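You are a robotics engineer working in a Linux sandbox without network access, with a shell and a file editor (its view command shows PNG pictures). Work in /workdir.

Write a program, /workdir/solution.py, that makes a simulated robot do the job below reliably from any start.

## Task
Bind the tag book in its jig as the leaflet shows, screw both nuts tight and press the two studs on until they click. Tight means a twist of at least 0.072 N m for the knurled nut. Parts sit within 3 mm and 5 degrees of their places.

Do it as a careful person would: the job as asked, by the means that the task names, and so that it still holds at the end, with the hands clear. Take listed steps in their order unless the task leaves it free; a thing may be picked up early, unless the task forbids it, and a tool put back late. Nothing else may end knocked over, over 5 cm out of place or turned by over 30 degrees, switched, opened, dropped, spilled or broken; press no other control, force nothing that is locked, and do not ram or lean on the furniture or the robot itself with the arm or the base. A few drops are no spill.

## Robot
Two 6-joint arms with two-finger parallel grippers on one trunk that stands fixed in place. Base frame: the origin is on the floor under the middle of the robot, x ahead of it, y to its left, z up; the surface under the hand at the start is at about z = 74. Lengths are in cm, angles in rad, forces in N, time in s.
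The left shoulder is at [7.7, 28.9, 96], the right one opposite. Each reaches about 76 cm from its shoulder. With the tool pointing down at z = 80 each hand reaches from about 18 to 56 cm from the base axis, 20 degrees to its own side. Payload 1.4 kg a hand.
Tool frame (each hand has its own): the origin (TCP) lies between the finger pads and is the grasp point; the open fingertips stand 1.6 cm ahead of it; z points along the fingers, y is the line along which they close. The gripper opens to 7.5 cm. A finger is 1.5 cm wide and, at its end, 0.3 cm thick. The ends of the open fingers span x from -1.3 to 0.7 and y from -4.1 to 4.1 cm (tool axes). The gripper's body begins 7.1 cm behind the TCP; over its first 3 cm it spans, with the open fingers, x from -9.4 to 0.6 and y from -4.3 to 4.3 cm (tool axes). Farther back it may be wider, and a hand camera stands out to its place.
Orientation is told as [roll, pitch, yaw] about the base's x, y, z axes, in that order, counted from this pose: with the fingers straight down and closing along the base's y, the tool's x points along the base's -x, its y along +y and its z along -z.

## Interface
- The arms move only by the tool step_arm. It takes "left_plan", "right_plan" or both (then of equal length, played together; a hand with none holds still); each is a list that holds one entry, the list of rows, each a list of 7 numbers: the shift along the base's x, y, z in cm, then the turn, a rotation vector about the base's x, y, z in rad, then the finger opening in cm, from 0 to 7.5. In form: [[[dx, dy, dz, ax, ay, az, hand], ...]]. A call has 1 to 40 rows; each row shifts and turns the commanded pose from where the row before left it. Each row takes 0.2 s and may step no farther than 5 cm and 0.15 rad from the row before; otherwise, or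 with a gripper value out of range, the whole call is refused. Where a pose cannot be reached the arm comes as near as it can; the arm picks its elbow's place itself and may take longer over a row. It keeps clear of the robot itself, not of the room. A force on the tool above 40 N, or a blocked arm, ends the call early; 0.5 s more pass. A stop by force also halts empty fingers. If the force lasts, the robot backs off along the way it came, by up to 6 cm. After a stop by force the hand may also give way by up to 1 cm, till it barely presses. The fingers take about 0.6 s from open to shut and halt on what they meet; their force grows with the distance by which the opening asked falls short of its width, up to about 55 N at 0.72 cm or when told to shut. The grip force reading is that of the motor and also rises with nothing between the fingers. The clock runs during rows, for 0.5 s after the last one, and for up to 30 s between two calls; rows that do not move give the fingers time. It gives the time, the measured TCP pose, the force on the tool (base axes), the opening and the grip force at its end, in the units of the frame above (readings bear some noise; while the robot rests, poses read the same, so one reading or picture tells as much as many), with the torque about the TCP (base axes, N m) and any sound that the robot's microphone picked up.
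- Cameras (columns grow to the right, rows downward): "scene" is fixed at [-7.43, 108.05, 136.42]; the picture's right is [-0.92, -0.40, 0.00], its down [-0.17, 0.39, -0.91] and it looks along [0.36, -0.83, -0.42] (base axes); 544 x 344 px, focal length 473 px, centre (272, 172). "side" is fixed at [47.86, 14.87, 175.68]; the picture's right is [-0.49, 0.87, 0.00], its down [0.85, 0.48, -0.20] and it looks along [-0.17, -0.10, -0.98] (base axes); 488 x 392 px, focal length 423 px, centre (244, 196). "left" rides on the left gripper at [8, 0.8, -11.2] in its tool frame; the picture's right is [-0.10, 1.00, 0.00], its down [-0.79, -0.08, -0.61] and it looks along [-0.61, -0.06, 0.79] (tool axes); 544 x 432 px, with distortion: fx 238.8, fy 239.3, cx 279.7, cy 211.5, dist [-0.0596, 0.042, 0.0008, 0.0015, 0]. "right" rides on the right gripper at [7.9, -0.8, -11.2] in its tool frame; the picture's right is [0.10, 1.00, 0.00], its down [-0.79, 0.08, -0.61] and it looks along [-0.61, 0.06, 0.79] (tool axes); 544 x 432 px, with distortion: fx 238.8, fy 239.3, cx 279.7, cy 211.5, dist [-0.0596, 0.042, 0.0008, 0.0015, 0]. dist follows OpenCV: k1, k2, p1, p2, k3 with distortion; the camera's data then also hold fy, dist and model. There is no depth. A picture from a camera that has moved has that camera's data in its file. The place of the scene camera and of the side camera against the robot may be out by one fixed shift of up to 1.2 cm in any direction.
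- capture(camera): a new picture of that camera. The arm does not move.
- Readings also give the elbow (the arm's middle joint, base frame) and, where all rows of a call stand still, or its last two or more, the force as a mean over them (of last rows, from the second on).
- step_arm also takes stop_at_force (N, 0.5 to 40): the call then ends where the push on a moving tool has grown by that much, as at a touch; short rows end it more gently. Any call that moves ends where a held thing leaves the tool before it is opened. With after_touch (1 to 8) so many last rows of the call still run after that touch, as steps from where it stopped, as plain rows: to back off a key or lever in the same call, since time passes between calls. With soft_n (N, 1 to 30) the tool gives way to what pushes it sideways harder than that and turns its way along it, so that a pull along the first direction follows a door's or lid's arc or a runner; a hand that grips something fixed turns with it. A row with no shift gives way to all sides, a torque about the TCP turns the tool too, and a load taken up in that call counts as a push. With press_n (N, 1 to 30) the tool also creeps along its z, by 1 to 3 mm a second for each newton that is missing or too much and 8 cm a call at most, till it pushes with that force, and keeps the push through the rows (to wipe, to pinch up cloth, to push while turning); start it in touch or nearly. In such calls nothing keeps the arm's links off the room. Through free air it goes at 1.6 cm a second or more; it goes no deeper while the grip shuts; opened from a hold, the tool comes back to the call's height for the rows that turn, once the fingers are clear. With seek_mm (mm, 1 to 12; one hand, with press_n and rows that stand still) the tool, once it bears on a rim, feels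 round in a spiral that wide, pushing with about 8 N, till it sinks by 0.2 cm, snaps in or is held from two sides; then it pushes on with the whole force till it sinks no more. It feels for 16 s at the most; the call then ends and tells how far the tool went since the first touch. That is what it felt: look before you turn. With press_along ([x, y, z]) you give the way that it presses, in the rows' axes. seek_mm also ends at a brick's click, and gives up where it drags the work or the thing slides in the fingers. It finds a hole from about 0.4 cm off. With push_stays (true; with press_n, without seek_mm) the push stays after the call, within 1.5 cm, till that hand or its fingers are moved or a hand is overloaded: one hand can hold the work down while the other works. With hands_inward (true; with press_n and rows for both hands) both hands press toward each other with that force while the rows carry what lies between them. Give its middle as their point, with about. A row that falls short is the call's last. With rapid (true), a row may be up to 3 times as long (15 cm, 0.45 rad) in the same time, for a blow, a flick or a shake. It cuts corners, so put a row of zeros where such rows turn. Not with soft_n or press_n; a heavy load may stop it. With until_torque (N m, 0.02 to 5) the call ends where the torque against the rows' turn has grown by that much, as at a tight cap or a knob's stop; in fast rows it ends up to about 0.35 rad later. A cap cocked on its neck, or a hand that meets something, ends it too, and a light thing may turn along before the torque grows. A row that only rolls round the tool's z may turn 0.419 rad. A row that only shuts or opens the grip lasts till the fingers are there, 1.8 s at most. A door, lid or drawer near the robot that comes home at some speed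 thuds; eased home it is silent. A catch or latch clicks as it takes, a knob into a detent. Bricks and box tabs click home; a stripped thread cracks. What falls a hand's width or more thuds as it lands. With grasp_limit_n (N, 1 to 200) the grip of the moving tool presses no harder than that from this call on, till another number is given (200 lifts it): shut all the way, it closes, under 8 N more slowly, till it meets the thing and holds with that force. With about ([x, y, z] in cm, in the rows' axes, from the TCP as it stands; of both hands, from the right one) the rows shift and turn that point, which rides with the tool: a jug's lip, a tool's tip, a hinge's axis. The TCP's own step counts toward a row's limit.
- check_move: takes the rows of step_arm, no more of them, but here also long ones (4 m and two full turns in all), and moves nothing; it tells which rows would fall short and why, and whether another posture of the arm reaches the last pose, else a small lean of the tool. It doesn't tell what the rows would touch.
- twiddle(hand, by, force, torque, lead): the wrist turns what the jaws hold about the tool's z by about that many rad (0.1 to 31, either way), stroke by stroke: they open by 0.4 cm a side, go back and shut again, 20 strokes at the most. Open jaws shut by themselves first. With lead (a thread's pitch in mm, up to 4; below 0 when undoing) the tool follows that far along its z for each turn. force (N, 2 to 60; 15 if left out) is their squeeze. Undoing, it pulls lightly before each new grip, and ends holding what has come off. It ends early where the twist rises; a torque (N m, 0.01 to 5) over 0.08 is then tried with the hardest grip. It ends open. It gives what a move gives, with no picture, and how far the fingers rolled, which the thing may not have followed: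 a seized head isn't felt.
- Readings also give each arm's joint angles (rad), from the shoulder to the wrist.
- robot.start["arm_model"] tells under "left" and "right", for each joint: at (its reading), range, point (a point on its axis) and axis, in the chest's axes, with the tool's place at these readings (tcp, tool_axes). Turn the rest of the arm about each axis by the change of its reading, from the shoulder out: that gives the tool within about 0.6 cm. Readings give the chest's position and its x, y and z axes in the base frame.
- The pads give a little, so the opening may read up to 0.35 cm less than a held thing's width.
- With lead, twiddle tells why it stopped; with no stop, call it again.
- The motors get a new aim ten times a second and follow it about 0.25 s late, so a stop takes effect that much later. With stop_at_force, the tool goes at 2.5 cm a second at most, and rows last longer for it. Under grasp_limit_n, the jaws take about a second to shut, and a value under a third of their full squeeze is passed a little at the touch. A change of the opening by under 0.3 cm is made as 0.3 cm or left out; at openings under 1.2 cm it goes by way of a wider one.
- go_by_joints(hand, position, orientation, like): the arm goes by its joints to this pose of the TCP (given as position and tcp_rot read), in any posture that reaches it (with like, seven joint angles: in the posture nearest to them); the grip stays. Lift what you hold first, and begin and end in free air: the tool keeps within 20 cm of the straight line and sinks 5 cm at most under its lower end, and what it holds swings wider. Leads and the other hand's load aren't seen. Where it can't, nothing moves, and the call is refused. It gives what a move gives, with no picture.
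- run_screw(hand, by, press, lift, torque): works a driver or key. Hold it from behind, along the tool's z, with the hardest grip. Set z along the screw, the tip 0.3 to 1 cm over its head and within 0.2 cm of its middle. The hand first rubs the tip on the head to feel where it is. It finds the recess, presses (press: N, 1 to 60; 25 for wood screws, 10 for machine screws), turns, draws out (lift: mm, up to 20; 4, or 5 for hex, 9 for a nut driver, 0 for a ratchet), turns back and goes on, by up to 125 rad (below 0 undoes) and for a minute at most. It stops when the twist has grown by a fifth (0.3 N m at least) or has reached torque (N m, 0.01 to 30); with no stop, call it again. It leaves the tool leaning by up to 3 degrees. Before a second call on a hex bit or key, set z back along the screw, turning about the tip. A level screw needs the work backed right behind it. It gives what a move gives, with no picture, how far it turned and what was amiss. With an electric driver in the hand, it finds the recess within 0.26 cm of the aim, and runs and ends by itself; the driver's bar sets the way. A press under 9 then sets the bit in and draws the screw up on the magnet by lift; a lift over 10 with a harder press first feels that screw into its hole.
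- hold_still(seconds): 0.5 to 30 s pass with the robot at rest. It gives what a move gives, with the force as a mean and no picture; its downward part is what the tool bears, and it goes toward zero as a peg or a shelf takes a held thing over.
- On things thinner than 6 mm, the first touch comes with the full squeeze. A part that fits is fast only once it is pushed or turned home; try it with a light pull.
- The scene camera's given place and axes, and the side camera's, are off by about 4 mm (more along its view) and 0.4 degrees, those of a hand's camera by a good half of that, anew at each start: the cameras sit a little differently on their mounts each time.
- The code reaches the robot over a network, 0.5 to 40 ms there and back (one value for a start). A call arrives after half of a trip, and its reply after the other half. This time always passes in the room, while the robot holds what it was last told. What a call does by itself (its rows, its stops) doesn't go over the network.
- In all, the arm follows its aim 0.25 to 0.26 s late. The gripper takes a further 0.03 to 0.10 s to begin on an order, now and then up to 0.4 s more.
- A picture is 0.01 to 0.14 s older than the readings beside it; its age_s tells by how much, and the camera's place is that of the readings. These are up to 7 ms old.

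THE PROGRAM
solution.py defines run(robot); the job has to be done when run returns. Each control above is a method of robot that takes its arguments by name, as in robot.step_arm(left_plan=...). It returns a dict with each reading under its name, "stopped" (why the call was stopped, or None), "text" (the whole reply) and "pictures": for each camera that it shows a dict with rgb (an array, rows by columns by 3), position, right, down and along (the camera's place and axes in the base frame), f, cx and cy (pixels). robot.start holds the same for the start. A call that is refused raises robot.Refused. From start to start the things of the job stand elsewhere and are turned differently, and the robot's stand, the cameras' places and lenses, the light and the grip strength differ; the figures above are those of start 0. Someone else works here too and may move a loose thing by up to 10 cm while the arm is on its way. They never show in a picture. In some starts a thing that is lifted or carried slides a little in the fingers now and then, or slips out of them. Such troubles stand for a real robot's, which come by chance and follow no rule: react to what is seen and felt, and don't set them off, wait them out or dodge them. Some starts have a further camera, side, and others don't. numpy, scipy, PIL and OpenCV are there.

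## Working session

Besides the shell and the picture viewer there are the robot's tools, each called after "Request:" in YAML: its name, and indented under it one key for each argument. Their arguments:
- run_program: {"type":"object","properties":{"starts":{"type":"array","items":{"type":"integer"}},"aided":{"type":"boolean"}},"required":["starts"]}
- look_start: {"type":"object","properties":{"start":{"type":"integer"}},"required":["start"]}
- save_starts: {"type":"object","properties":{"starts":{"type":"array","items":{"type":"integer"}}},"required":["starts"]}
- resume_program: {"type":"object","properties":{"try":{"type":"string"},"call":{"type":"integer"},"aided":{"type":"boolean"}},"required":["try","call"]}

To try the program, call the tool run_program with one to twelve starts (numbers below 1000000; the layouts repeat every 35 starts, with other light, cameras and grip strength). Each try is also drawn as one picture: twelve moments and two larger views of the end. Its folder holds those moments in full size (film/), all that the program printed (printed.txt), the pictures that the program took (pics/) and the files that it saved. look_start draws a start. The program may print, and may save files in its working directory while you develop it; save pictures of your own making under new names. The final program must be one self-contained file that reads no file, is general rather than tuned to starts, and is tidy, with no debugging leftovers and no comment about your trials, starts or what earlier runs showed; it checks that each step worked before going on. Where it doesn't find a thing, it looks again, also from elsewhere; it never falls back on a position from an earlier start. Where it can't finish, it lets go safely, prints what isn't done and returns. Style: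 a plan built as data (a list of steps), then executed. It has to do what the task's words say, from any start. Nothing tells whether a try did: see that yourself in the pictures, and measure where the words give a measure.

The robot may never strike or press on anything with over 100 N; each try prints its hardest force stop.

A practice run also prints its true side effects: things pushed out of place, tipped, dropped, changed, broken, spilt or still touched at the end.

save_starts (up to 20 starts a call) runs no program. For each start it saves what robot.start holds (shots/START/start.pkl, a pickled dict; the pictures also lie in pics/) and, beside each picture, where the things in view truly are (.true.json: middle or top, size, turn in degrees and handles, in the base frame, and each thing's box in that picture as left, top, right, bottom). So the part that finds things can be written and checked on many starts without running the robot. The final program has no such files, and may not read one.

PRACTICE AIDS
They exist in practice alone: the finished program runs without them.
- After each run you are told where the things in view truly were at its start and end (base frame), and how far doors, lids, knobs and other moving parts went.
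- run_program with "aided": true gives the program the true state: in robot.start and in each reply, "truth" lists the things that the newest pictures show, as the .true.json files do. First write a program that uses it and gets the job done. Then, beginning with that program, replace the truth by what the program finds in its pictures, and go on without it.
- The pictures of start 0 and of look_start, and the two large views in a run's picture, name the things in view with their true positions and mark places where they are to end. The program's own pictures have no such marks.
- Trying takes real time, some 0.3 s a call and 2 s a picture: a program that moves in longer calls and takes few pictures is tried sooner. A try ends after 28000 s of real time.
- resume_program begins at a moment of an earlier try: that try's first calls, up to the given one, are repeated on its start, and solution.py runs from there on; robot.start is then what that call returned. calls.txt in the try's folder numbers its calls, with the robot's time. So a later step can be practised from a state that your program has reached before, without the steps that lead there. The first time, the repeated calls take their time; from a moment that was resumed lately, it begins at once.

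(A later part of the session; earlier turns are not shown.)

```bash
cd /workdir && cat src/60_job.py
```

```text
# ---------------------------------------------------------------- the job

CLOSED = BACK + 4 * BAR + 3 * SHEET     # the height of the front cover's underside
CERTAIN = 0.62                          # the share of the book's outline that a picture must back
SEATED = 0.45                           # a part that looks higher than this is held up
TURN = 2 * np.pi
RELAY = np.array([-13, -6.5, TABLE - PLATE])    # where one hand lays a part down for the other, in the jig's frame
VIEWPOINTS = [(-12, 26, -10), (-2, 26, -10), (-12, 0, -10), (-12, 0, 20), (-12, 20, 20), (-12, 34, 5), (-2, 0, -10),
              (-2, 16, -10)]            # ahead of the jig, toward the hand's own side, and the tool's tilt
STRAINS = [(book, table) for book in (0, 0.06, 0.11, 0.16, 0.2, 0.25, 0.33, 0.5)
           for table in (0, 0.06, 0.11, 0.2) if table <= book] + [(0.5, 0.33)]
FREE_RUN = 5.6 * TURN                   # a nut surely turns this far before it meets the cover


def table_spots(kind):
    """Poses for a part on the free table before the jig."""
    return [upright(RELAY + aside * Y, turn) @ frame(-kind.middle) for aside in (0, -4)
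            for turn in np.radians([0] if kind.round else [0, -12, 12, -25, 25])]


def search_offsets(kind):
    """Where to try a fit, counted from where the pictures put it; they are least sure along the line of sight."""
    if kind.round:
        offsets = [(0, 0), (-0.11, 0), (0.11, 0), (0, 0.11), (0, -0.11), (-0.22, 0), (0.22, 0)]
    else:
        offsets = [(0, 0)] + [(radius * np.sin(angle), radius * np.cos(angle)) for radius, count in ((0.11, 4), (0.2, 6))
                              for angle in TURN * np.arange(count) / count]
    return [frame([x, y, 0]) for x, y in [(0, 0)] * 2 + offsets]


class OutOfReach(Interrupted):
    """No posture of the arms serves."""


class Sighting:
    """A part that was seen lying at a pose, counted from where the jig first stood."""

    def __init__(self, kind, pose, backed):
        self.kind, self.pose, self.backed = kind, pose, backed

    def covers(self, other):
        middle = carry(inverse(self.pose) @ other.pose, other.kind.middle)[:2]
        return cv2.pointPolygonTest(self.kind.outline.astype(np.float32), middle.tolist(), True) > -0.6

    def overlaps(self, other):
        return self.covers(other) or other.covers(self)


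class Job:
    """One hand works at the book. The other passes it the parts that it cannot reach, by way of the table."""

    def __init__(self, robot):
        self.worker, self.helper = Hand(robot, "left"), Hand(robot, "right")
        self.loose = []                 # sightings of the parts that lie about
        self.bound = []                 # (kind, pose in the jig's frame) of the parts in the book
        self.hunts = 0
        self.begun = False              # whether this step's part may have been left in the book

    def other(self, hand):
        return self.helper if hand is self.worker else self.worker

    def use(self, hand):
        self.other(hand).park()
        return hand

    def book(self, hand):
        """The shapes of the book so far, with their poses."""
        return [(kind.shape, hand.jig @ pose) for kind, pose in self.bound]

    def fixtures(self, hand):
        return [(JIG, hand.jig)] + self.book(hand)

    def easiest(self, planner, *arguments):
        """What a planner gives with the least strain on the arms' reach that will do."""
        for strains in STRAINS:
            for hand in (self.worker, self.helper):
                hand.book_strain, hand.table_strain = strains
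            plan = planner(*arguments)
            if plan:
                return plan
        raise OutOfReach("no posture of the arms reaches there")

    def get_ready(self):
        for hand in (self.helper, self.worker):
            if hand.home is None:
                self.use(hand).find_jig()
                for viewpoint in VIEWPOINTS[:2]:
                    self.survey(hand, *viewpoint, PARTS)
        if self.ease(self.helper) > self.ease(self.worker) + 0.03:
            self.worker, self.helper = self.helper, self.worker

    @staticmethod
    def ease(hand):
        """How well a hand reaches the posts with a page; all is alike where it does not fall short."""
        poses = [hand.jig @ frame(POST_TOP * Z) @ grasp for grasp in fitting_grasps(PINK_PAGE, hand.outward)]
        return min(max(map(hand.room, poses)), -0.14)

    # ---- finding parts

    def survey(self, hand, ahead, aside, tilt, kinds):
        """Note the loose parts seen from a viewpoint."""
        x, y = carry(hand.home, BINDING_JIG.middle)[:2]
        self.use(hand).stand_at([x + ahead, y + aside * hand.outward, 96], 0, tilt)
        picture, area = hand.look(), (x - 30, x + 16, hand.pose[1, 3] - 28, hand.pose[1, 3] + 28)
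        for kind in kinds:
            for fit in picture.search(kind, area, TRAY + 0.4 * (kind.height == SHEET), self.fixtures(hand)):
                self.remember(hand, kind, fit.pose, fit.backed)

    def remember(self, hand, kind, pose, backed=2.0):
        """Note a part, unless the book or a part that was seen better explains the sight."""
        x, y, _ = carry(inverse(hand.jig) @ pose, kind.middle)
        new = Sighting(kind, inverse(hand.home) @ levelled(pose), backed)
        rivals = [seen for seen in self.loose if seen.overlaps(new)]
        if not (abs(x) < 4 and -13 < y < 2.5) and all(backed > rival.backed for rival in rivals):
            self.loose = [seen for seen in self.loose if seen not in rivals] + [new]

    def sightings(self, kind):
        return [seen for seen in self.loose if seen.kind is kind]

    def hunt(self, kind, first):
        """Look round, with this hand first and each time from other places, till one more part of a kind is noted."""
        known, shift, self.hunts = len(self.sightings(kind)), (0, 3, -3)[self.hunts % 3], self.hunts + 1
        for hand in (first, self.other(first)):
            for ahead, aside, tilt in VIEWPOINTS:
                self.survey(hand, ahead + shift, aside + shift, tilt, [kind])
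                if len(self.sightings(kind)) > known:
                    return

    def whereabouts(self, kind):
        """Take a sighting from the notes: the best one, but first one that is in the way of passing parts over."""
        for _ in range(2):
            if not self.sightings(kind):
                self.hunt(kind, self.worker)
        if not self.sightings(kind):
            raise Interrupted(f"no {kind.name} is to be seen")
        best = max(self.sightings(kind),
                   key=lambda seen: seen.backed + (np.linalg.norm(carry(seen.pose, kind.middle) - RELAY) < 12))
        self.loose.remove(best)
        return best.pose

    # ---- fetching parts

    def plan_fetch(self, kind, place, usable):
        """The hand, the part's pose and the grasp to take it with, and where to lay it down if it must be;
        None if it is out of reach."""
        near, grasps = (carry(place, kind.middle) - BINDING_JIG.middle)[1] * self.worker.outward > -10, usable()
        if not grasps:
            return None
        for grasp in grasps if near else ():
            pose = self.worker.workable(kind, self.worker.home @ place, grasp)
            if pose is not None:
                return self.worker, pose, grasp, None
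        spots = [spot for grasp in grasps for spot in table_spots(kind)
                 if self.worker.workable(kind, self.worker.home @ spot, grasp, trays=1.5) is not None]
        for hand in (self.worker, self.helper) if near else (self.helper, self.worker):
            for grasp in carrying_grasps(kind):
                pose = hand.workable(kind, hand.home @ place, grasp)
                for spot in spots if pose is not None else ():
                    laid = hand.workable(kind, hand.home @ spot, grasp)
                    if laid is not None:
                        return hand, pose, grasp, laid
        return None

    def fetch(self, kind, usable):
        """Get a part of this kind into the worker's fingers, in one of the grasps that usable lists."""
        for _ in range(8):
            try:
                hand, pose, grasp, spot = self.easiest(self.plan_fetch, kind, self.whereabouts(kind), usable)
            except OutOfReach:
                continue
            found = self.use(hand).approach(kind, pose, grasp, self.fixtures(hand))
            if found is None:
                self.hunt(kind, hand)
                continue
            if np.linalg.norm(difference(found, pose) * [1, 1, 1, 8, 8, 8]) > 2.5:
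                self.remember(hand, kind, found)
                continue
            hand.pick(kind, found, grasp, self.fixtures(hand))
            if spot is None:
                return
            hand.put(spot)
            self.remember(hand, kind, spot)
        raise Interrupted(f"the {kind.name} could not be picked up")

    # ---- work at the book

    def line_up(self, base, pose, others):
        """Look at the part in the fingers and at a shape under it. Gives that shape's pose."""
        hand = self.worker
        picture = hand.look()
        hand.check_load(picture)
        fit = picture.refit(base, pose, others + [(hand.load.shape, hand.pose @ hand.held)])
        if fit.backed < CERTAIN:
            raise Interrupted("the book is not where it was")
        return fit.pose

    def hover(self, base, pose, others, place):
        """Bring the held part just over a place on a shape. Gives the shape's pose, and the tool's for that place."""
        hand = self.worker
        for last in (False, False, False, True):
            pose = self.line_up(base, pose, others)
            goal = pose @ place @ inverse(hand.held)
            if last or np.linalg.norm(difference(shifted(goal, 0.5 * Z), hand.pose) * [1, 1, 0.7, 6, 6, 4]) < 0.48:
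                return pose, shifted(goal, (goal - hand.pose)[:3, :3] @ hand.held[:3, 3])
            hand.slide(shifted(goal, 0.5 * Z))

    def set_on(self, base, pose, others, place):
        """Fit the held part over what stands up from a shape; place is its pose there as it first touches.
        Gives the shape's pose as last seen."""
        hand, self.begun = self.worker, True
        goal = pose @ place @ inverse(hand.held)
        hand.travel(shifted(goal, (TRAVEL - goal[2, 3]) * Z))
        for count, offset in enumerate(search_offsets(hand.load)):
            pose, goal = self.hover(base, pose, others, place @ offset)
            if self.slips_on(goal, base, pose, others, place) if hand.load.round else hand.peck(goal, 3, 3 * count):
                return pose
            hand.hoist(goal[2, 3] + 0.6)
        raise Interrupted(f"the {hand.load.name} does not go on")

    def slips_on(self, goal, base, pose, others, place):
        """Bear down on a nut or stud and see whether it sinks over its post or pin, or rests on the top."""
        hand = self.worker
        if hand.pose[2, 3] < goal[2, 3] + 0.4:
            hand.hoist(goal[2, 3] + 0.6)
        hand.take_aim(goal)
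        hand.hoist(goal[2, 3] - 0.5)
        for push in (3, 5):
            hand.bear(goal, -push * Z)
            x, y, z = (inverse(self.line_up(base, pose, others) @ place) @ hand.pose @ hand.held)[:3, 3]
            note("sits", at=np.array([x, y, z]), entered=-0.6 < z < -0.2)
            if not -0.25 < z < -0.04:
                break
        if -0.2 < z < 0.35 and np.hypot(x, y) < 0.7:
            hand.correct_range(z - 0.02)
        return -0.6 < z <= -0.2 and np.hypot(x, y) < 0.45

    def inspect(self, kind, seat, grasp, highest, sure=CERTAIN):
        """Look for a part at its seat in the book, or held up above it. Gives how far above, or None."""
        hand = self.use(self.worker)
        view = hand.jig @ seat @ grasp
        view = shifted(view, (TRAVEL - view[2, 3]) * Z)
        if kind.round:
            hand.stand_at(carry(hand.jig @ seat, [-3, 0, 7]), np.degrees(yaw_of(hand.jig @ seat)), -15)
        elif np.linalg.norm(difference(view, hand.pose)[:3]) > 1.5 or hand.grip < kind.width:
            hand.travel(view, grip=OPEN)
        picture = hand.look()
        jig = picture.refit(JIG, hand.jig, self.book(hand) + [(kind.shape, hand.jig @ seat)])
        if jig.backed < CERTAIN:
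            hand.find_jig()
            raise Interrupted("the jig is not where it was")
        hand.jig, best = jig.pose, Fit(seat)
        spread = [0.1, 0.1, 0.4, 0.002, 0.002, 0.002] if kind.round else [0.1, 0.1, 0.4, 0.06, 0.03, 0.03]
        for height in np.arange(seat[2, 3], highest + 0.1, 0.3):
            raised = hand.jig @ shifted(seat, (height - seat[2, 3]) * Z)
            fit = picture.fit(kind.shape, raised, spread, 2, [(JIG, hand.jig)], tries=2)
            if fit.backed > best.backed + 0.03 and picture.resembles(kind, fit.pose):
                best = fit
        astray = (inverse(hand.jig @ seat) @ best.pose)[:3, 3]
        note("confirm", name=kind.name, astray=twist_of(inverse(hand.jig @ seat) @ best.pose), backed=(jig.backed, best.backed))
        return astray[2] if best.backed > min(sure, kind.sure) and np.hypot(*astray[:2]) < 0.35 else None

    def confirm(self, kind, seat, grasp):
        """Count a part to the book if it is seen at its seat."""
        height = self.inspect(kind, seat, grasp, seat[2, 3] + 0.6, sure=0.52)
        if height is None or height > SEATED:
            raise Interrupted(f"the {kind.name} does not sit where it should")
        self.bound.append((kind, seat))

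    def regrasp(self, kind, pose, grasp):
        """Take hold of a part that is on its post or pin already."""
        hand = self.worker
        hand.travel(shifted(pose @ grasp, 2 * Z), grip=min(OPEN, kind.width + 1.4))
        hand.engaged = True
        hand.take_hold(kind, pose, grasp, ())

    # ---- pages and bars

    def threading_grasps(self, kind, seat):
        hand = self.worker
        rooms = [(hand.room(hand.jig @ seat @ grasp, hand.jig @ frame((POST_TOP + 0.6) * Z) @ grasp), grasp)
                 for grasp in fitting_grasps(kind, hand.outward)]
        return [grasp for room, grasp in sorted(rooms, key=lambda pair: -min(pair[0], -0.15)) if room > -hand.book_strain]

    def thread(self, kind):
        """Thread a page or bar onto the posts and lay it on the stack."""
        hand, seat = self.worker, frame((BACK + sum(other.height for other, _ in self.bound)) * Z)
        usable = partial(self.threading_grasps, kind, seat)
        grasp = self.easiest(usable)[0]
        height = self.inspect(kind, seat, grasp, POST_TOP) if self.begun else None
        if height is None:
            self.fetch(kind, usable)
        elif height > SEATED:
            self.regrasp(kind, hand.jig @ shifted(seat, height * Z), grasp)
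        if hand.load:
            grasp = inverse(hand.held)
            self.lower(seat)
        self.confirm(kind, seat, grasp)

    def lower(self, seat):
        """Work the held page or bar over the posts' ends and their shoulders, down to its seat."""
        hand, shoulder = self.worker, frame((POST_TOP - THREAD) * Z)
        depth = min(0.25, (shoulder - seat)[2, 3] / 2)
        for _ in range(5):
            if not hand.engaged:
                hand.jig = self.set_on(JIG, hand.jig, self.book(hand), frame(POST_TOP * Z))
            goal = hand.jig @ shoulder @ inverse(hand.held)
            hand.engaged = hand.pose[2, 3] < goal[2, 3] - 0.3 or hand.peck(goal, 12, depth=depth)
            if hand.engaged:
                break
            hand.hoist(goal[2, 3] + THREAD + 0.6)
        else:
            raise Interrupted(f"the {hand.load.name} sticks on the posts")
        goal = shifted(hand.jig @ seat @ inverse(hand.held), 0.3 * Z)
        if goal[2, 3] < hand.pose[2, 3]:
            hand.slide(goal, speed=0.6, free=False)
        hand.let_go()

    # ---- nuts

    def trimmings(self):
        """The shapes on the front cover, with their poses."""
        return [(kind.shape, self.worker.jig @ pose) for kind, pose in self.bound if kind.round]

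    def sweep(self, position, grasp):
        """The least and greatest yaw of a nut at this position between which a grasp can turn it, if wide enough."""
        hand = self.worker
        middle, ends = yaw_of(hand.facing(position)), []
        for way in (-1, 1):
            turns = middle + way * np.radians(np.arange(0, 91, 10))
            ends += list(takewhile(lambda turn: hand.can_work(upright(position + Z / 2, turn) @ grasp), turns))[-1:]
        return ends if ends and np.ptp(ends) > 0.8 else None

    def screwing_grasps(self, position):
        sweeps = [(self.sweep(position, grasp), grasp) for grasp in fitting_grasps(KNURLED_NUT, self.worker.outward)]
        spans = [(min(np.ptp(ends), 2.0), grasp) for ends, grasp in sweeps if ends]
        return [grasp for _, grasp in sorted(spans, key=lambda span: -span[0])]

    def screw(self, x):
        """Set a nut on the post at x and screw it down tight."""
        hand, seat = self.worker, frame([x, 0, CLOSED + SHEET])
        position = (hand.jig @ seat)[:3, 3]
        seat, usable = inverse(hand.jig) @ hand.facing(position), partial(self.screwing_grasps, position)
        grasp = self.easiest(usable)[0]
        height = self.inspect(KNURLED_NUT, seat, grasp, POST_TOP) if self.begun else None
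        if height is None:
            self.fetch(KNURLED_NUT, usable)
            least, greatest = self.easiest(self.sweep, position, hand.grasp)
            cover = hand.jig @ frame(CLOSED * Z)
            place = upright([x, 0, POST_TOP - CLOSED], (least + 3 * greatest) / 4 - yaw_of(cover))
            cover = self.set_on(COVER, cover, self.trimmings(), place)
            hand.engaged = True
            self.tighten(carry(cover, [x, 0, SHEET]), FREE_RUN)
        else:
            self.regrasp(KNURLED_NUT, hand.jig @ shifted(seat, height * Z), grasp)
            self.tighten(hand.source[:3, 3] - height * Z, 0)
        hand.let_go()
        self.confirm(KNURLED_NUT, seat, hand.grasp)

    def tighten(self, centre, slack):
        """Turn the nut down: in whole strokes for its slack, then bit by bit till its twist has clearly risen above
        what the arm needs while the nut runs freely."""
        hand, felt, idle = self.worker, 0.0, 0.11
        least, greatest = self.easiest(self.sweep, centre, hand.grasp)
        nut = hand.pose @ hand.held
        yaw = yaw_of(nut)
        tool = upright([*centre[:2], nut[2, 3]], yaw) @ inverse(hand.held)
        steadying = 7 * unit(carry(hand.jig, [0, -1.5, 0]) - centre - Z)         # holds the book down in its jig
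        while felt < 0.14:
            if slack < -8 * TURN:
                raise Interrupted("the nut does not get tight")
            if yaw < least + 0.15:
                hand.release()
                tool, yaw = hand.turn(upright(centre + 0.1 * Z, yaw) @ hand.grasp, centre, greatest - yaw), greatest
                hand.settle(tool, 0.22, 0.2, 3)
                hand.shut()
            step = min(yaw - least, max(slack, 0.2))
            force = -3 * Z if slack > 0 else steadying
            tool, yaw, slack = hand.turn(tool, centre, -step, force=force), yaw - step, slack - step
            felt = max(0.0, felt + hand.twist - idle - 0.045) * (slack < 0)
            idle += 0.15 * min(hand.twist - idle, 0.04)
            note("probe", twist=hand.twist, felt=felt, idle=idle, slack=slack, yaw=yaw, miss=difference(hand.pose, tool), lag=hand.aim - hand.joints, truth=peek(hand) if yaw < least + 0.15 and slack < 2 or felt >= 0.14 else None)
        hand.turn(tool, centre, 0.06, force=steadying)

    # ---- studs

    def pressing_grasps(self, kind, seat):
        hand = self.worker
        poses = [hand.facing((hand.jig @ seat)[:3, 3] + height * Z) for height in (0, 2.5)]
        return [grasp for grasp in fitting_grasps(kind, hand.outward)
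                if hand.can_work(*(pose @ grasp for pose in poses))]

    def press(self, kind, y):
        """Set a stud on the pin at y and press it till it clicks."""
        seat = frame([0, y, CLOSED + SHEET])
        self.worker, self.helper = sorted((self.worker, self.helper),
                                          key=lambda hand: np.linalg.norm((hand.home @ seat)[:3, 3] - hand.points[0]))
        hand = self.worker
        seat, usable = inverse(hand.jig) @ hand.facing((hand.jig @ seat)[:3, 3]), partial(self.pressing_grasps, kind, seat)
        grasp = self.easiest(usable)[0]
        height = self.inspect(kind, seat, grasp, CLOSED + PIN_TOP) if self.begun else None
        if height is None:
            self.fetch(kind, usable)
            cover, hand.clicks = hand.jig @ frame(CLOSED * Z), 0
            cover = self.set_on(COVER, cover, self.trimmings(), upright([0, y, PIN_TOP], yaw_of(seat)))
            hand.engaged = True
            self.push_home(cover @ upright([0, y, SHEET], yaw_of(seat)) @ inverse(hand.held))
        elif not hand.clicks:
            self.regrasp(kind, hand.jig @ shifted(seat, height * Z), grasp)
            self.push_home(shifted(hand.pose, -height * Z))
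        self.confirm(kind, seat, hand.grasp)

    def push_home(self, goal):
        """Push harder and harder till the stud clicks; a slant toward the fingers' own line spares the wrist."""
        hand = self.worker
        for push in (6, 11, 15, 18, 21, 24):
            if not hand.clicks:
                hand.bear(goal, push * (0.45 * goal[:3, 2] * [1, 1, 0] - Z))
                note("press", push=push, heard=hand.reply.get("heard"), miss=difference(hand.pose, goal))
        if not hand.clicks:
            raise Interrupted(f"the {hand.load.name} does not click")
        hand.let_go()

    # ---- trouble

    def recover(self):
        """Empty both hands safely: a part that is on its post stays there, any other goes back where it lay."""
        for hand in (self.worker, self.helper):
            kind = None if hand.engaged else hand.load
            hand.relax()
            hand.send([], still=2)
            if kind:
                if hand.holds() and np.linalg.norm(difference(hand.source @ hand.grasp, hand.pose)[:3]) > 1:
                    hand.put(hand.source)
                    self.begun = False
                self.remember(hand, kind, hand.source)
            hand.let_go()

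    def withdraw(self):
        self.recover()
        self.helper.park()
        self.worker.park()

    def attempt(self, text, action, arguments):
        """Do a step, clearing up and trying again after trouble. Tells whether it was done."""
        self.begun = False
        for count in range(8):
            try:
                if count:
                    self.recover()
                action(self, *arguments)
                return True
            except (Interrupted, self.worker.robot.Refused) as trouble:
                print(f"While trying to {text}: {trouble}")
                note("trouble", text=str(trouble))
        return False


PLAN = [
    ("find the jig and the parts", Job.get_ready),
    ("thread the first spacer bar", Job.thread, SPACER_BAR),
    ("thread the pink page", Job.thread, PINK_PAGE),
    ("thread the second spacer bar", Job.thread, SPACER_BAR),
    ("thread the cream page", Job.thread, CREAM_PAGE),
    ("thread the third spacer bar", Job.thread, SPACER_BAR),
    ("thread the gold page", Job.thread, GOLD_PAGE),
    ("thread the fourth spacer bar", Job.thread, SPACER_BAR),
    ("thread the front cover", Job.thread, FRONT_COVER),
    ("screw the far nut tight", Job.screw, POST_X),
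    ("screw the near nut tight", Job.screw, -POST_X),
    ("press on the rose stud", Job.press, ROSE_STUD, MIDDLE_PIN),
    ("press on the jewel stud", Job.press, JEWEL_STUD, TIP_PIN),
    ("take the hands clear", Job.withdraw),
]


def run(robot):
    job = Job(robot)
    for index, (text, action, *arguments) in enumerate(PLAN):
        if not job.attempt(text, action, arguments):
            print("Not done:", "; ".join(step[0] for step in PLAN[index:]))
            job.attempt("let go", Job.withdraw, ())
            return
    print("The book is bound.")
```

```bash
cd /workdir && cat src/30_picture.py src/45_grasps.py
```

```text
# ---------------------------------------------------------------- pictures

SURE, POSSIBLE = 0.7, 0.45      # shares of an outline that a picture must back
EDGE_NOISE = 0.6        # px; covers the errors that neighbouring samples share
WIDE, NARROW = (6, 5, 4, 3, 2.5, 2, 1.5, 1.5), (2.5, 2, 2, 1.5, 1.5)       # px searched for edges, round by round


def varied(pose, middle, twist):
    """A pose in the camera's frame, turned about its middle and moved along the line of sight to that."""
    moved = pose @ frame(middle) @ nudge(twist) @ frame(-middle)
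    sight, there = unit(carry(pose, middle)), carry(moved, middle)
    return shifted(moved, sight * (sight @ there) - there)


def weighed(image, weights):
    return cv2.filter2D(image, -1, weights, borderType=cv2.BORDER_CONSTANT)


class Fit:
    """A shape's pose, with the share and the number of its edge points that the picture backs."""

    def __init__(self, pose, information=np.zeros((6, 6)), backed=0.0, count=0):
        self.pose, self.information, self.backed, self.count = pose, information, backed, count


class Picture:
    """One picture of a hand camera."""

    def __init__(self, data, camera=np.eye(4)):
        self.rgb, self.camera, self.table_tint = data["rgb"].astype(np.float32), camera, None
        self.height, self.width = self.rgb.shape[:2]
        self.focal = np.array([data["f"], data.get("fy", data["f"])])
        self.centre = np.array([data["cx"], data["cy"]]) - 0.5
        self.distortion = np.array(data.get("dist", np.zeros(5)), float)
        self.blind = np.zeros(self.rgb.shape[:2], np.uint8)
        smooth = cv2.GaussianBlur(self.rgb, (0, 0), 0.9)
        self.slopes = cv2.Sobel(smooth, -1, 1, 0) / 8, cv2.Sobel(smooth, -1, 0, 1) / 8

    def project(self, points):
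        depth = np.maximum(points[..., 2], 0.5)
        x, y = points[..., 0] / depth, points[..., 1] / depth
        k1, k2, p1, p2, k3 = self.distortion
        r = np.minimum(x * x + y * y, 3.0)
        gain = 1 + r * (k1 + r * (k2 + r * k3))
        return self.centre + self.focal * np.stack([x * gain + 2 * p1 * x * y + p2 * (r + 2 * x * x),
                                                    y * gain + p1 * (r + 2 * y * y) + 2 * p2 * x * y], -1)

    def sample(self, pixels):
        pixels = pixels.astype(np.float32)
        return cv2.remap(self.rgb, pixels[..., 0], pixels[..., 1], cv2.INTER_CUBIC, borderMode=cv2.BORDER_REPLICATE)

    def blank_gripper(self, mount, opening):
        """Mark the pixels that the hand's own fingers and body cover."""
        finger = np.vstack([FINGER[4:], FINGER[:4]])
        for points in [GRIPPER_BODY] + [finger_points(part, opening, side) for side in (-1, 1)
                                        for part in (finger[[0, 1, 2, 3, 4, 9, 10]],
                                                     np.vstack([FINGER[[1, 2, 8, 10]], FINGER_ROOT]))]:
            pixels = self.project(carry(inverse(mount), points))
            cv2.fillConvexPoly(self.blind, cv2.convexHull(np.round(pixels).astype(np.int32)), 1)
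        self.blind = cv2.dilate(self.blind, cv2.getStructuringElement(cv2.MORPH_ELLIPSE, (7, 7)))

    def shows(self, pixels, border=4):
        column, row = np.moveaxis(np.round(pixels).astype(int), -1, 0)
        inside = (column >= border) & (column < self.width - border) & (row >= border) & (row < self.height - border)
        return inside & (self.blind[row * inside, column * inside] == 0)

    def outline(self, shape, pose, others=()):
        """The shape's visible edge points, their pixels and the normals of the edges there."""
        edges = shape.edges(inverse(pose)[:3, 3], self.focal[0])
        points = carry(pose, edges[:, :3])
        pixels = self.project(points)
        seen = self.shows(pixels) & (points[:, 2] > 2)
        for other, its_pose in others:
            back = inverse(its_pose)
            seen &= ~other.hides(carry(back, points), back[:3, 3], 0.12)
        along = self.project(points + 0.01 * edges[:, 3:] @ pose[:3, :3].T) - pixels
        return edges[seen, :3], pixels[seen], unit(along[seen])[:, ::-1] * [1, -1]

    def align(self, shape, pose, others, reach):
        """Slide the outline over the picture; gives the pose at which it lies on the strongest edges."""
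        points, pixels, normals = self.outline(shape, pose, others)
        if len(points) < 12:
            return pose
        every = max(1, len(points) // 150)
        pixels, normals = pixels[::every], normals[::every]
        shifts = np.mgrid[-reach:reach + 1, -reach:reach + 1].reshape(2, -1).T
        column, row = np.moveaxis(np.round(pixels).astype(int) + shifts[:, None], -1, 0)
        column, row = np.clip(column, 0, self.width - 1), np.clip(row, 0, self.height - 1)
        across = self.slopes[0][row, column] * normals[:, :1] + self.slopes[1][row, column] * normals[:, 1:]
        strength = np.sqrt((across ** 2).sum(-1))
        scores = (strength / (strength + 6) * (1 - self.blind[row, column])).mean(1)
        scores *= 1 - 0.08 * (shifts ** 2).sum(1) / reach ** 2
        depth = carry(pose, points)[:, 2].mean()
        return shifted(pose, np.r_[shifts[scores.argmax()] * depth / self.focal, 0])

    def edge_offsets(self, pixels, normals, reach):
        """How far along each normal the nearest clear edge lies, and whether there is one."""
        steps = np.arange(-reach - 1, reach + 1.01, 0.5)
        track = pixels[:, None] + steps[:, None] * normals[:, None]
        aside = 0.7 * normals[:, None, ::-1] * [1, -1]
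        profile = (self.sample(track) + self.sample(track + aside) + self.sample(track - aside)) / 3
        slope = np.linalg.norm(profile[:, 2:] - profile[:, :-2], axis=2)
        before, here, after = slope[:, :-2], slope[:, 1:-1], slope[:, 2:]
        steps = steps[2:-2]
        worth = (here >= before) * (here >= after) * here / (here + 12) * np.exp(-0.5 * (steps / reach) ** 2)
        best = np.arange(len(pixels)), worth.argmax(1)
        fine = 0.25 * (before[best] - after[best]) / np.minimum(before[best] - 2 * here[best] + after[best], -1e-6)
        return steps[best[1]] + np.clip(fine, -0.5, 0.5), (worth[best] > 0) & (here[best] > 6)

    def refine(self, shape, pose, guess, spread, others, reaches):
        """Draw a pose, in the camera's frame, onto the picture's edges."""
        prior = np.diag(1 / np.square(spread))
        result = Fit(pose)
        for reach in reaches:
            points, pixels, normals = self.outline(shape, pose, others)
            if len(points) < 12:
                return Fit(pose)
            offsets, clear = self.edge_offsets(pixels, normals, reach)
            rates = np.stack([((self.project(carry(pose @ nudge(1e-4 * axis), points)) - pixels) * normals).sum(1)
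                              for axis in np.eye(6)], 1) / 1e-4
            astray, step = twist_of(inverse(guess) @ pose), np.zeros(6)
            for scale in (reach / 2, reach / 4, reach / 5):
                weights = clear / (1 + ((offsets - rates @ step) / scale) ** 2) ** 2 / EDGE_NOISE ** 2
                information = rates.T @ (weights[:, None] * rates)
                step = np.linalg.solve(information + prior, rates.T @ (weights * offsets) - prior @ astray)
            pose = pose @ nudge(step)
            good = clear & (np.abs(offsets - rates @ step) < 0.6)
            result = Fit(pose, information, good.mean(), int(good.sum()))
        return result

    def fit(self, shape, expected, spread, reach, others=(), tries=12):
        """Find a shape within reach pixels of its expected pose, from up to so many first guesses.
        spread: how far the pose may be out, along and about its own axes. others: (shape, pose) of what may hide it."""
        back = inverse(self.camera)
        guess, others = back @ expected, [(other, back @ pose) for other, pose in others]
        best, dice = Fit(guess), np.random.default_rng(1)
        for count in range(tries):
            if count == 0:
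                start, reaches = self.align(shape, guess, others, reach), WIDE if reach > 8 else NARROW
            elif count == 1:
                start, reaches = guess, NARROW
            elif count % 2:
                aside = np.r_[2.5 * unit(dice.normal(size=2)) * carry(best.pose, shape.middle)[2] / self.focal, 0]
                start, reaches = shifted(best.pose, aside), NARROW
            else:
                start = varied(best.pose if count % 4 else guess, shape.middle, dice.normal(size=6) * spread * 0.6)
                start, reaches = self.align(shape, start, others, min(reach, 5) if count % 4 else reach), WIDE[2:]
            fit = self.refine(shape, start, guess, spread, others, reaches)
            best = fit if fit.backed > best.backed + 0.02 else best
            if best.backed > 0.93:
                break
        best.pose = self.camera @ best.pose
        return best

    def refit(self, shape, expected, others):
        """Fit a shape that should be close to its expected pose; in doubt, look farther and longer."""
        fit = self.fit(shape, expected, [0.5] * 3 + [0.02] * 3, 8, others)
        if fit.backed > SURE:
            return fit
        again = self.fit(shape, expected, [1.4] * 3 + [0.03] * 3, 18, others, tries=48)
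        return again if again.backed > fit.backed else fit

    def colours_at(self, points):
        """The colours at a grid of points, and which of them the picture shows."""
        seen = carry(inverse(self.camera), points)
        pixels = self.project(seen)
        return self.sample(pixels), self.shows(pixels) & (seen[..., 2] > 3)

    def plan_view(self, area, height):
        """A level grid over an area (least and greatest x and y), with its colours and which of them show."""
        x, y = np.mgrid[area[0]:area[1]:CELL, area[2]:area[3]:CELL]
        points = np.stack([x, y, 0 * x + height], -1)
        return (points, *self.colours_at(points))

    def common_tint(self, area):
        """The tint of the well-lit table. Its hue comes from pixels that are not burnt out, and its brightness
        from the blue, which burns out last."""
        _, colours, shown = self.plan_view(area, TABLE)
        colours, found = colours[shown], tints(colours[shown])
        wood = found[np.all(np.abs(found[:, :2] - WOOD) < WOOD_LEEWAY, axis=1) & (colours.max(1) < BURNT)]
        red, blue = np.median(wood[wood[:, 2] > np.median(wood[:, 2]), :2], axis=0) if len(wood) > 100 else WOOD
        lit = colours[found[:, 2] > np.median(found[:, 2])]
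        return np.array([red, blue, np.log(np.median(lit[:, 2]) + 8) + (red - 2 * blue) / 3])

    def resembles(self, kind, pose, others=()):
        """Whether enough shows of the face of a thing at this pose, and it has the tint of its kind."""
        face = carry(pose, kind.face)
        colours, shown = (row[0] for row in self.colours_at(face[None]))
        for other, its_pose in others:
            back = inverse(its_pose)
            shown &= ~other.hides(carry(back, face), carry(back, self.camera[:3, 3]), 0)
        if shown.mean() < 0.3:
            return False
        astray = np.median(kind.astray(colours[shown], self.table_tint), axis=0)
        return np.all((astray > -kind.leeway - SHADOW) & (astray < kind.leeway))

    def candidates(self, kind, area, level):
        """Poses at which a face of the kind's tint stands out, the best first. A page can be as pale as the table,
        so sheets are told by their print and by the edges along their rim."""
        points, colours, shown = self.plan_view(area, level + kind.height)
        shown = shown.astype(np.float32)
        alike = (kind.likeness(colours, self.table_tint) * shown).astype(np.float32)
        field = edge_field(tints(colours)) * cv2.erode(shown, None)
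        *edges, busy = field / (field[2] + 0.001)
        best, best_yaw = np.zeros(shown.shape), np.zeros(shown.shape)
        for yaw in [0] if kind.round else np.arange(0, np.pi, 0.8 / kind.radius):
            face, band, rim = kind.stencil(yaw)
            score = weighed(alike, face) / np.maximum(weighed(shown, face), 0.7)
            if kind.height == SHEET:
                score = np.sqrt(np.abs(score)) * sum(map(weighed, edges, rim)) * np.minimum(4 * weighed(busy, face), 1)
            else:
                score -= weighed(alike, band) / np.maximum(weighed(shown, band), 0.3)
            best_yaw, best = np.where(score > best, yaw, best_yaw), np.maximum(score, best)
        for _ in range(5):
            cell = np.unravel_index(best.argmax(), best.shape)
            if best[cell] < 0.15:
                return
            yield upright(points[cell] - kind.height * Z, best_yaw[cell])
            best[np.linalg.norm(points - points[cell], axis=-1) < max(2.5, 0.7 * kind.radius)] = 0

    def fit_loose(self, kind, expected, reach, others=(), tries=12):
        """Fit a thing that lies somewhere near its expected pose; backed is 0 if it has the wrong tint."""
        spread = [1.5, 1.5, 0.3, 0.003, 0.003, 0.003] if kind.round else [1.5, 1.5, 1, 0.05, 0.05, 0.12]
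        fit = self.fit(kind.shape, expected, spread, reach, others, tries)
        fit.backed *= self.resembles(kind, fit.pose, others)
        return fit

    def search(self, kind, area, level, others=()):
        """The fits of all things of a kind that stand in an area at about this level, the best first."""
        fits = []
        for middle in self.candidates(kind, area, level):
            best = Fit(middle @ frame(-kind.middle), backed=POSSIBLE)
            if self.resembles(kind, best.pose, others):
                for turn in (0,) if kind.round or kind is SPACER_BAR else (0, np.pi, np.pi):
                    pose = best.pose @ upright(kind.middle, turn) @ frame(-kind.middle)
                    best = max(best, self.fit_loose(kind, pose, 9, others, 7), key=lambda fit: fit.backed)
            fits.append(best)
        return sorted((fit for fit in fits if fit.backed > kind.sure), key=lambda fit: -fit.backed)


# ---------------------------------------------------------------- grasps
# A grasp is the tool's pose in the frame of the part.

PAD = np.array([(x, 0, z) for x in np.arange(-2.5, 0.65, 0.1) for z in np.arange(-0.45, 1.6, 0.1)
                if x > -0.5 - 0.85 * (1.55 - z)])
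HULL = np.array([(x, y, z) for x, z in ((9.8, -9.8), (11.3, -11.8)) for y in (-3, 0, 3)]           # the camera
                + [(x, y, -7.1) for x in (-9.4, -4.5, 0.6) for y in (-4.3, 0, 4.3)])                # the body
OPEN_FINGERS = np.array([(x, side * y, z) for side in (-1, 1) for x, y, z in (
    (-9.4, 3.75, -5.6), (-9.4, 6.75, -5.6), (-4.4, 6.75, -5.8), (0.65, 6.75, -6), (0.65, 5.5, -3.7), (-4.1, 4.5, -2.5))])


def pinch(kind, yaw, tilt, along=0.0):
    """The grasp that centres the pads on a part, this far along it. The angles are in degrees."""
    axes = attitude(np.radians(yaw), np.radians(tilt))
    pad = PAD @ axes.T
    lift = (-0.2 if kind.height == SHEET else 0.25) - pad[:, 2].min()
    middle = pad[pad[:, 2] + lift < kind.height].mean(0)
    return frame([-middle[0], along - middle[1], lift], axes)


def fitting_grasps(kind, outward):
    """The grasps in which a part can go into the book, the best first. The wrist leans toward its own side, so
    the right hand has to keep its camera up off the page."""
    if kind.round:
        return [pinch(kind, 0, tilt) for tilt in range(-15, -50, -5)]
    tilts = (-20, -25, -30, 20, 25, 30, -35, -40) if outward > 0 else (20, 25, 30)
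    return [pinch(kind, 90 * np.sign(tilt) * outward, tilt) for tilt in tilts]


def carrying_grasps(kind):
    """The grasps in which a part can be moved from one place on the table to another."""
    tilts = (-20, -25, -15, -30, -10, -35, -40, 0, 10, 20)
    if kind.round:
        return [pinch(kind, 0, tilt) for tilt in tilts]
    return [pinch(kind, yaw, tilt, kind.middle[1]) for tilt in tilts for yaw in (90, -90)]


def fingertip(pose):
    """The height of the fingers' lowest point."""
    return carry(pose, PAD)[:, 2].min()
```

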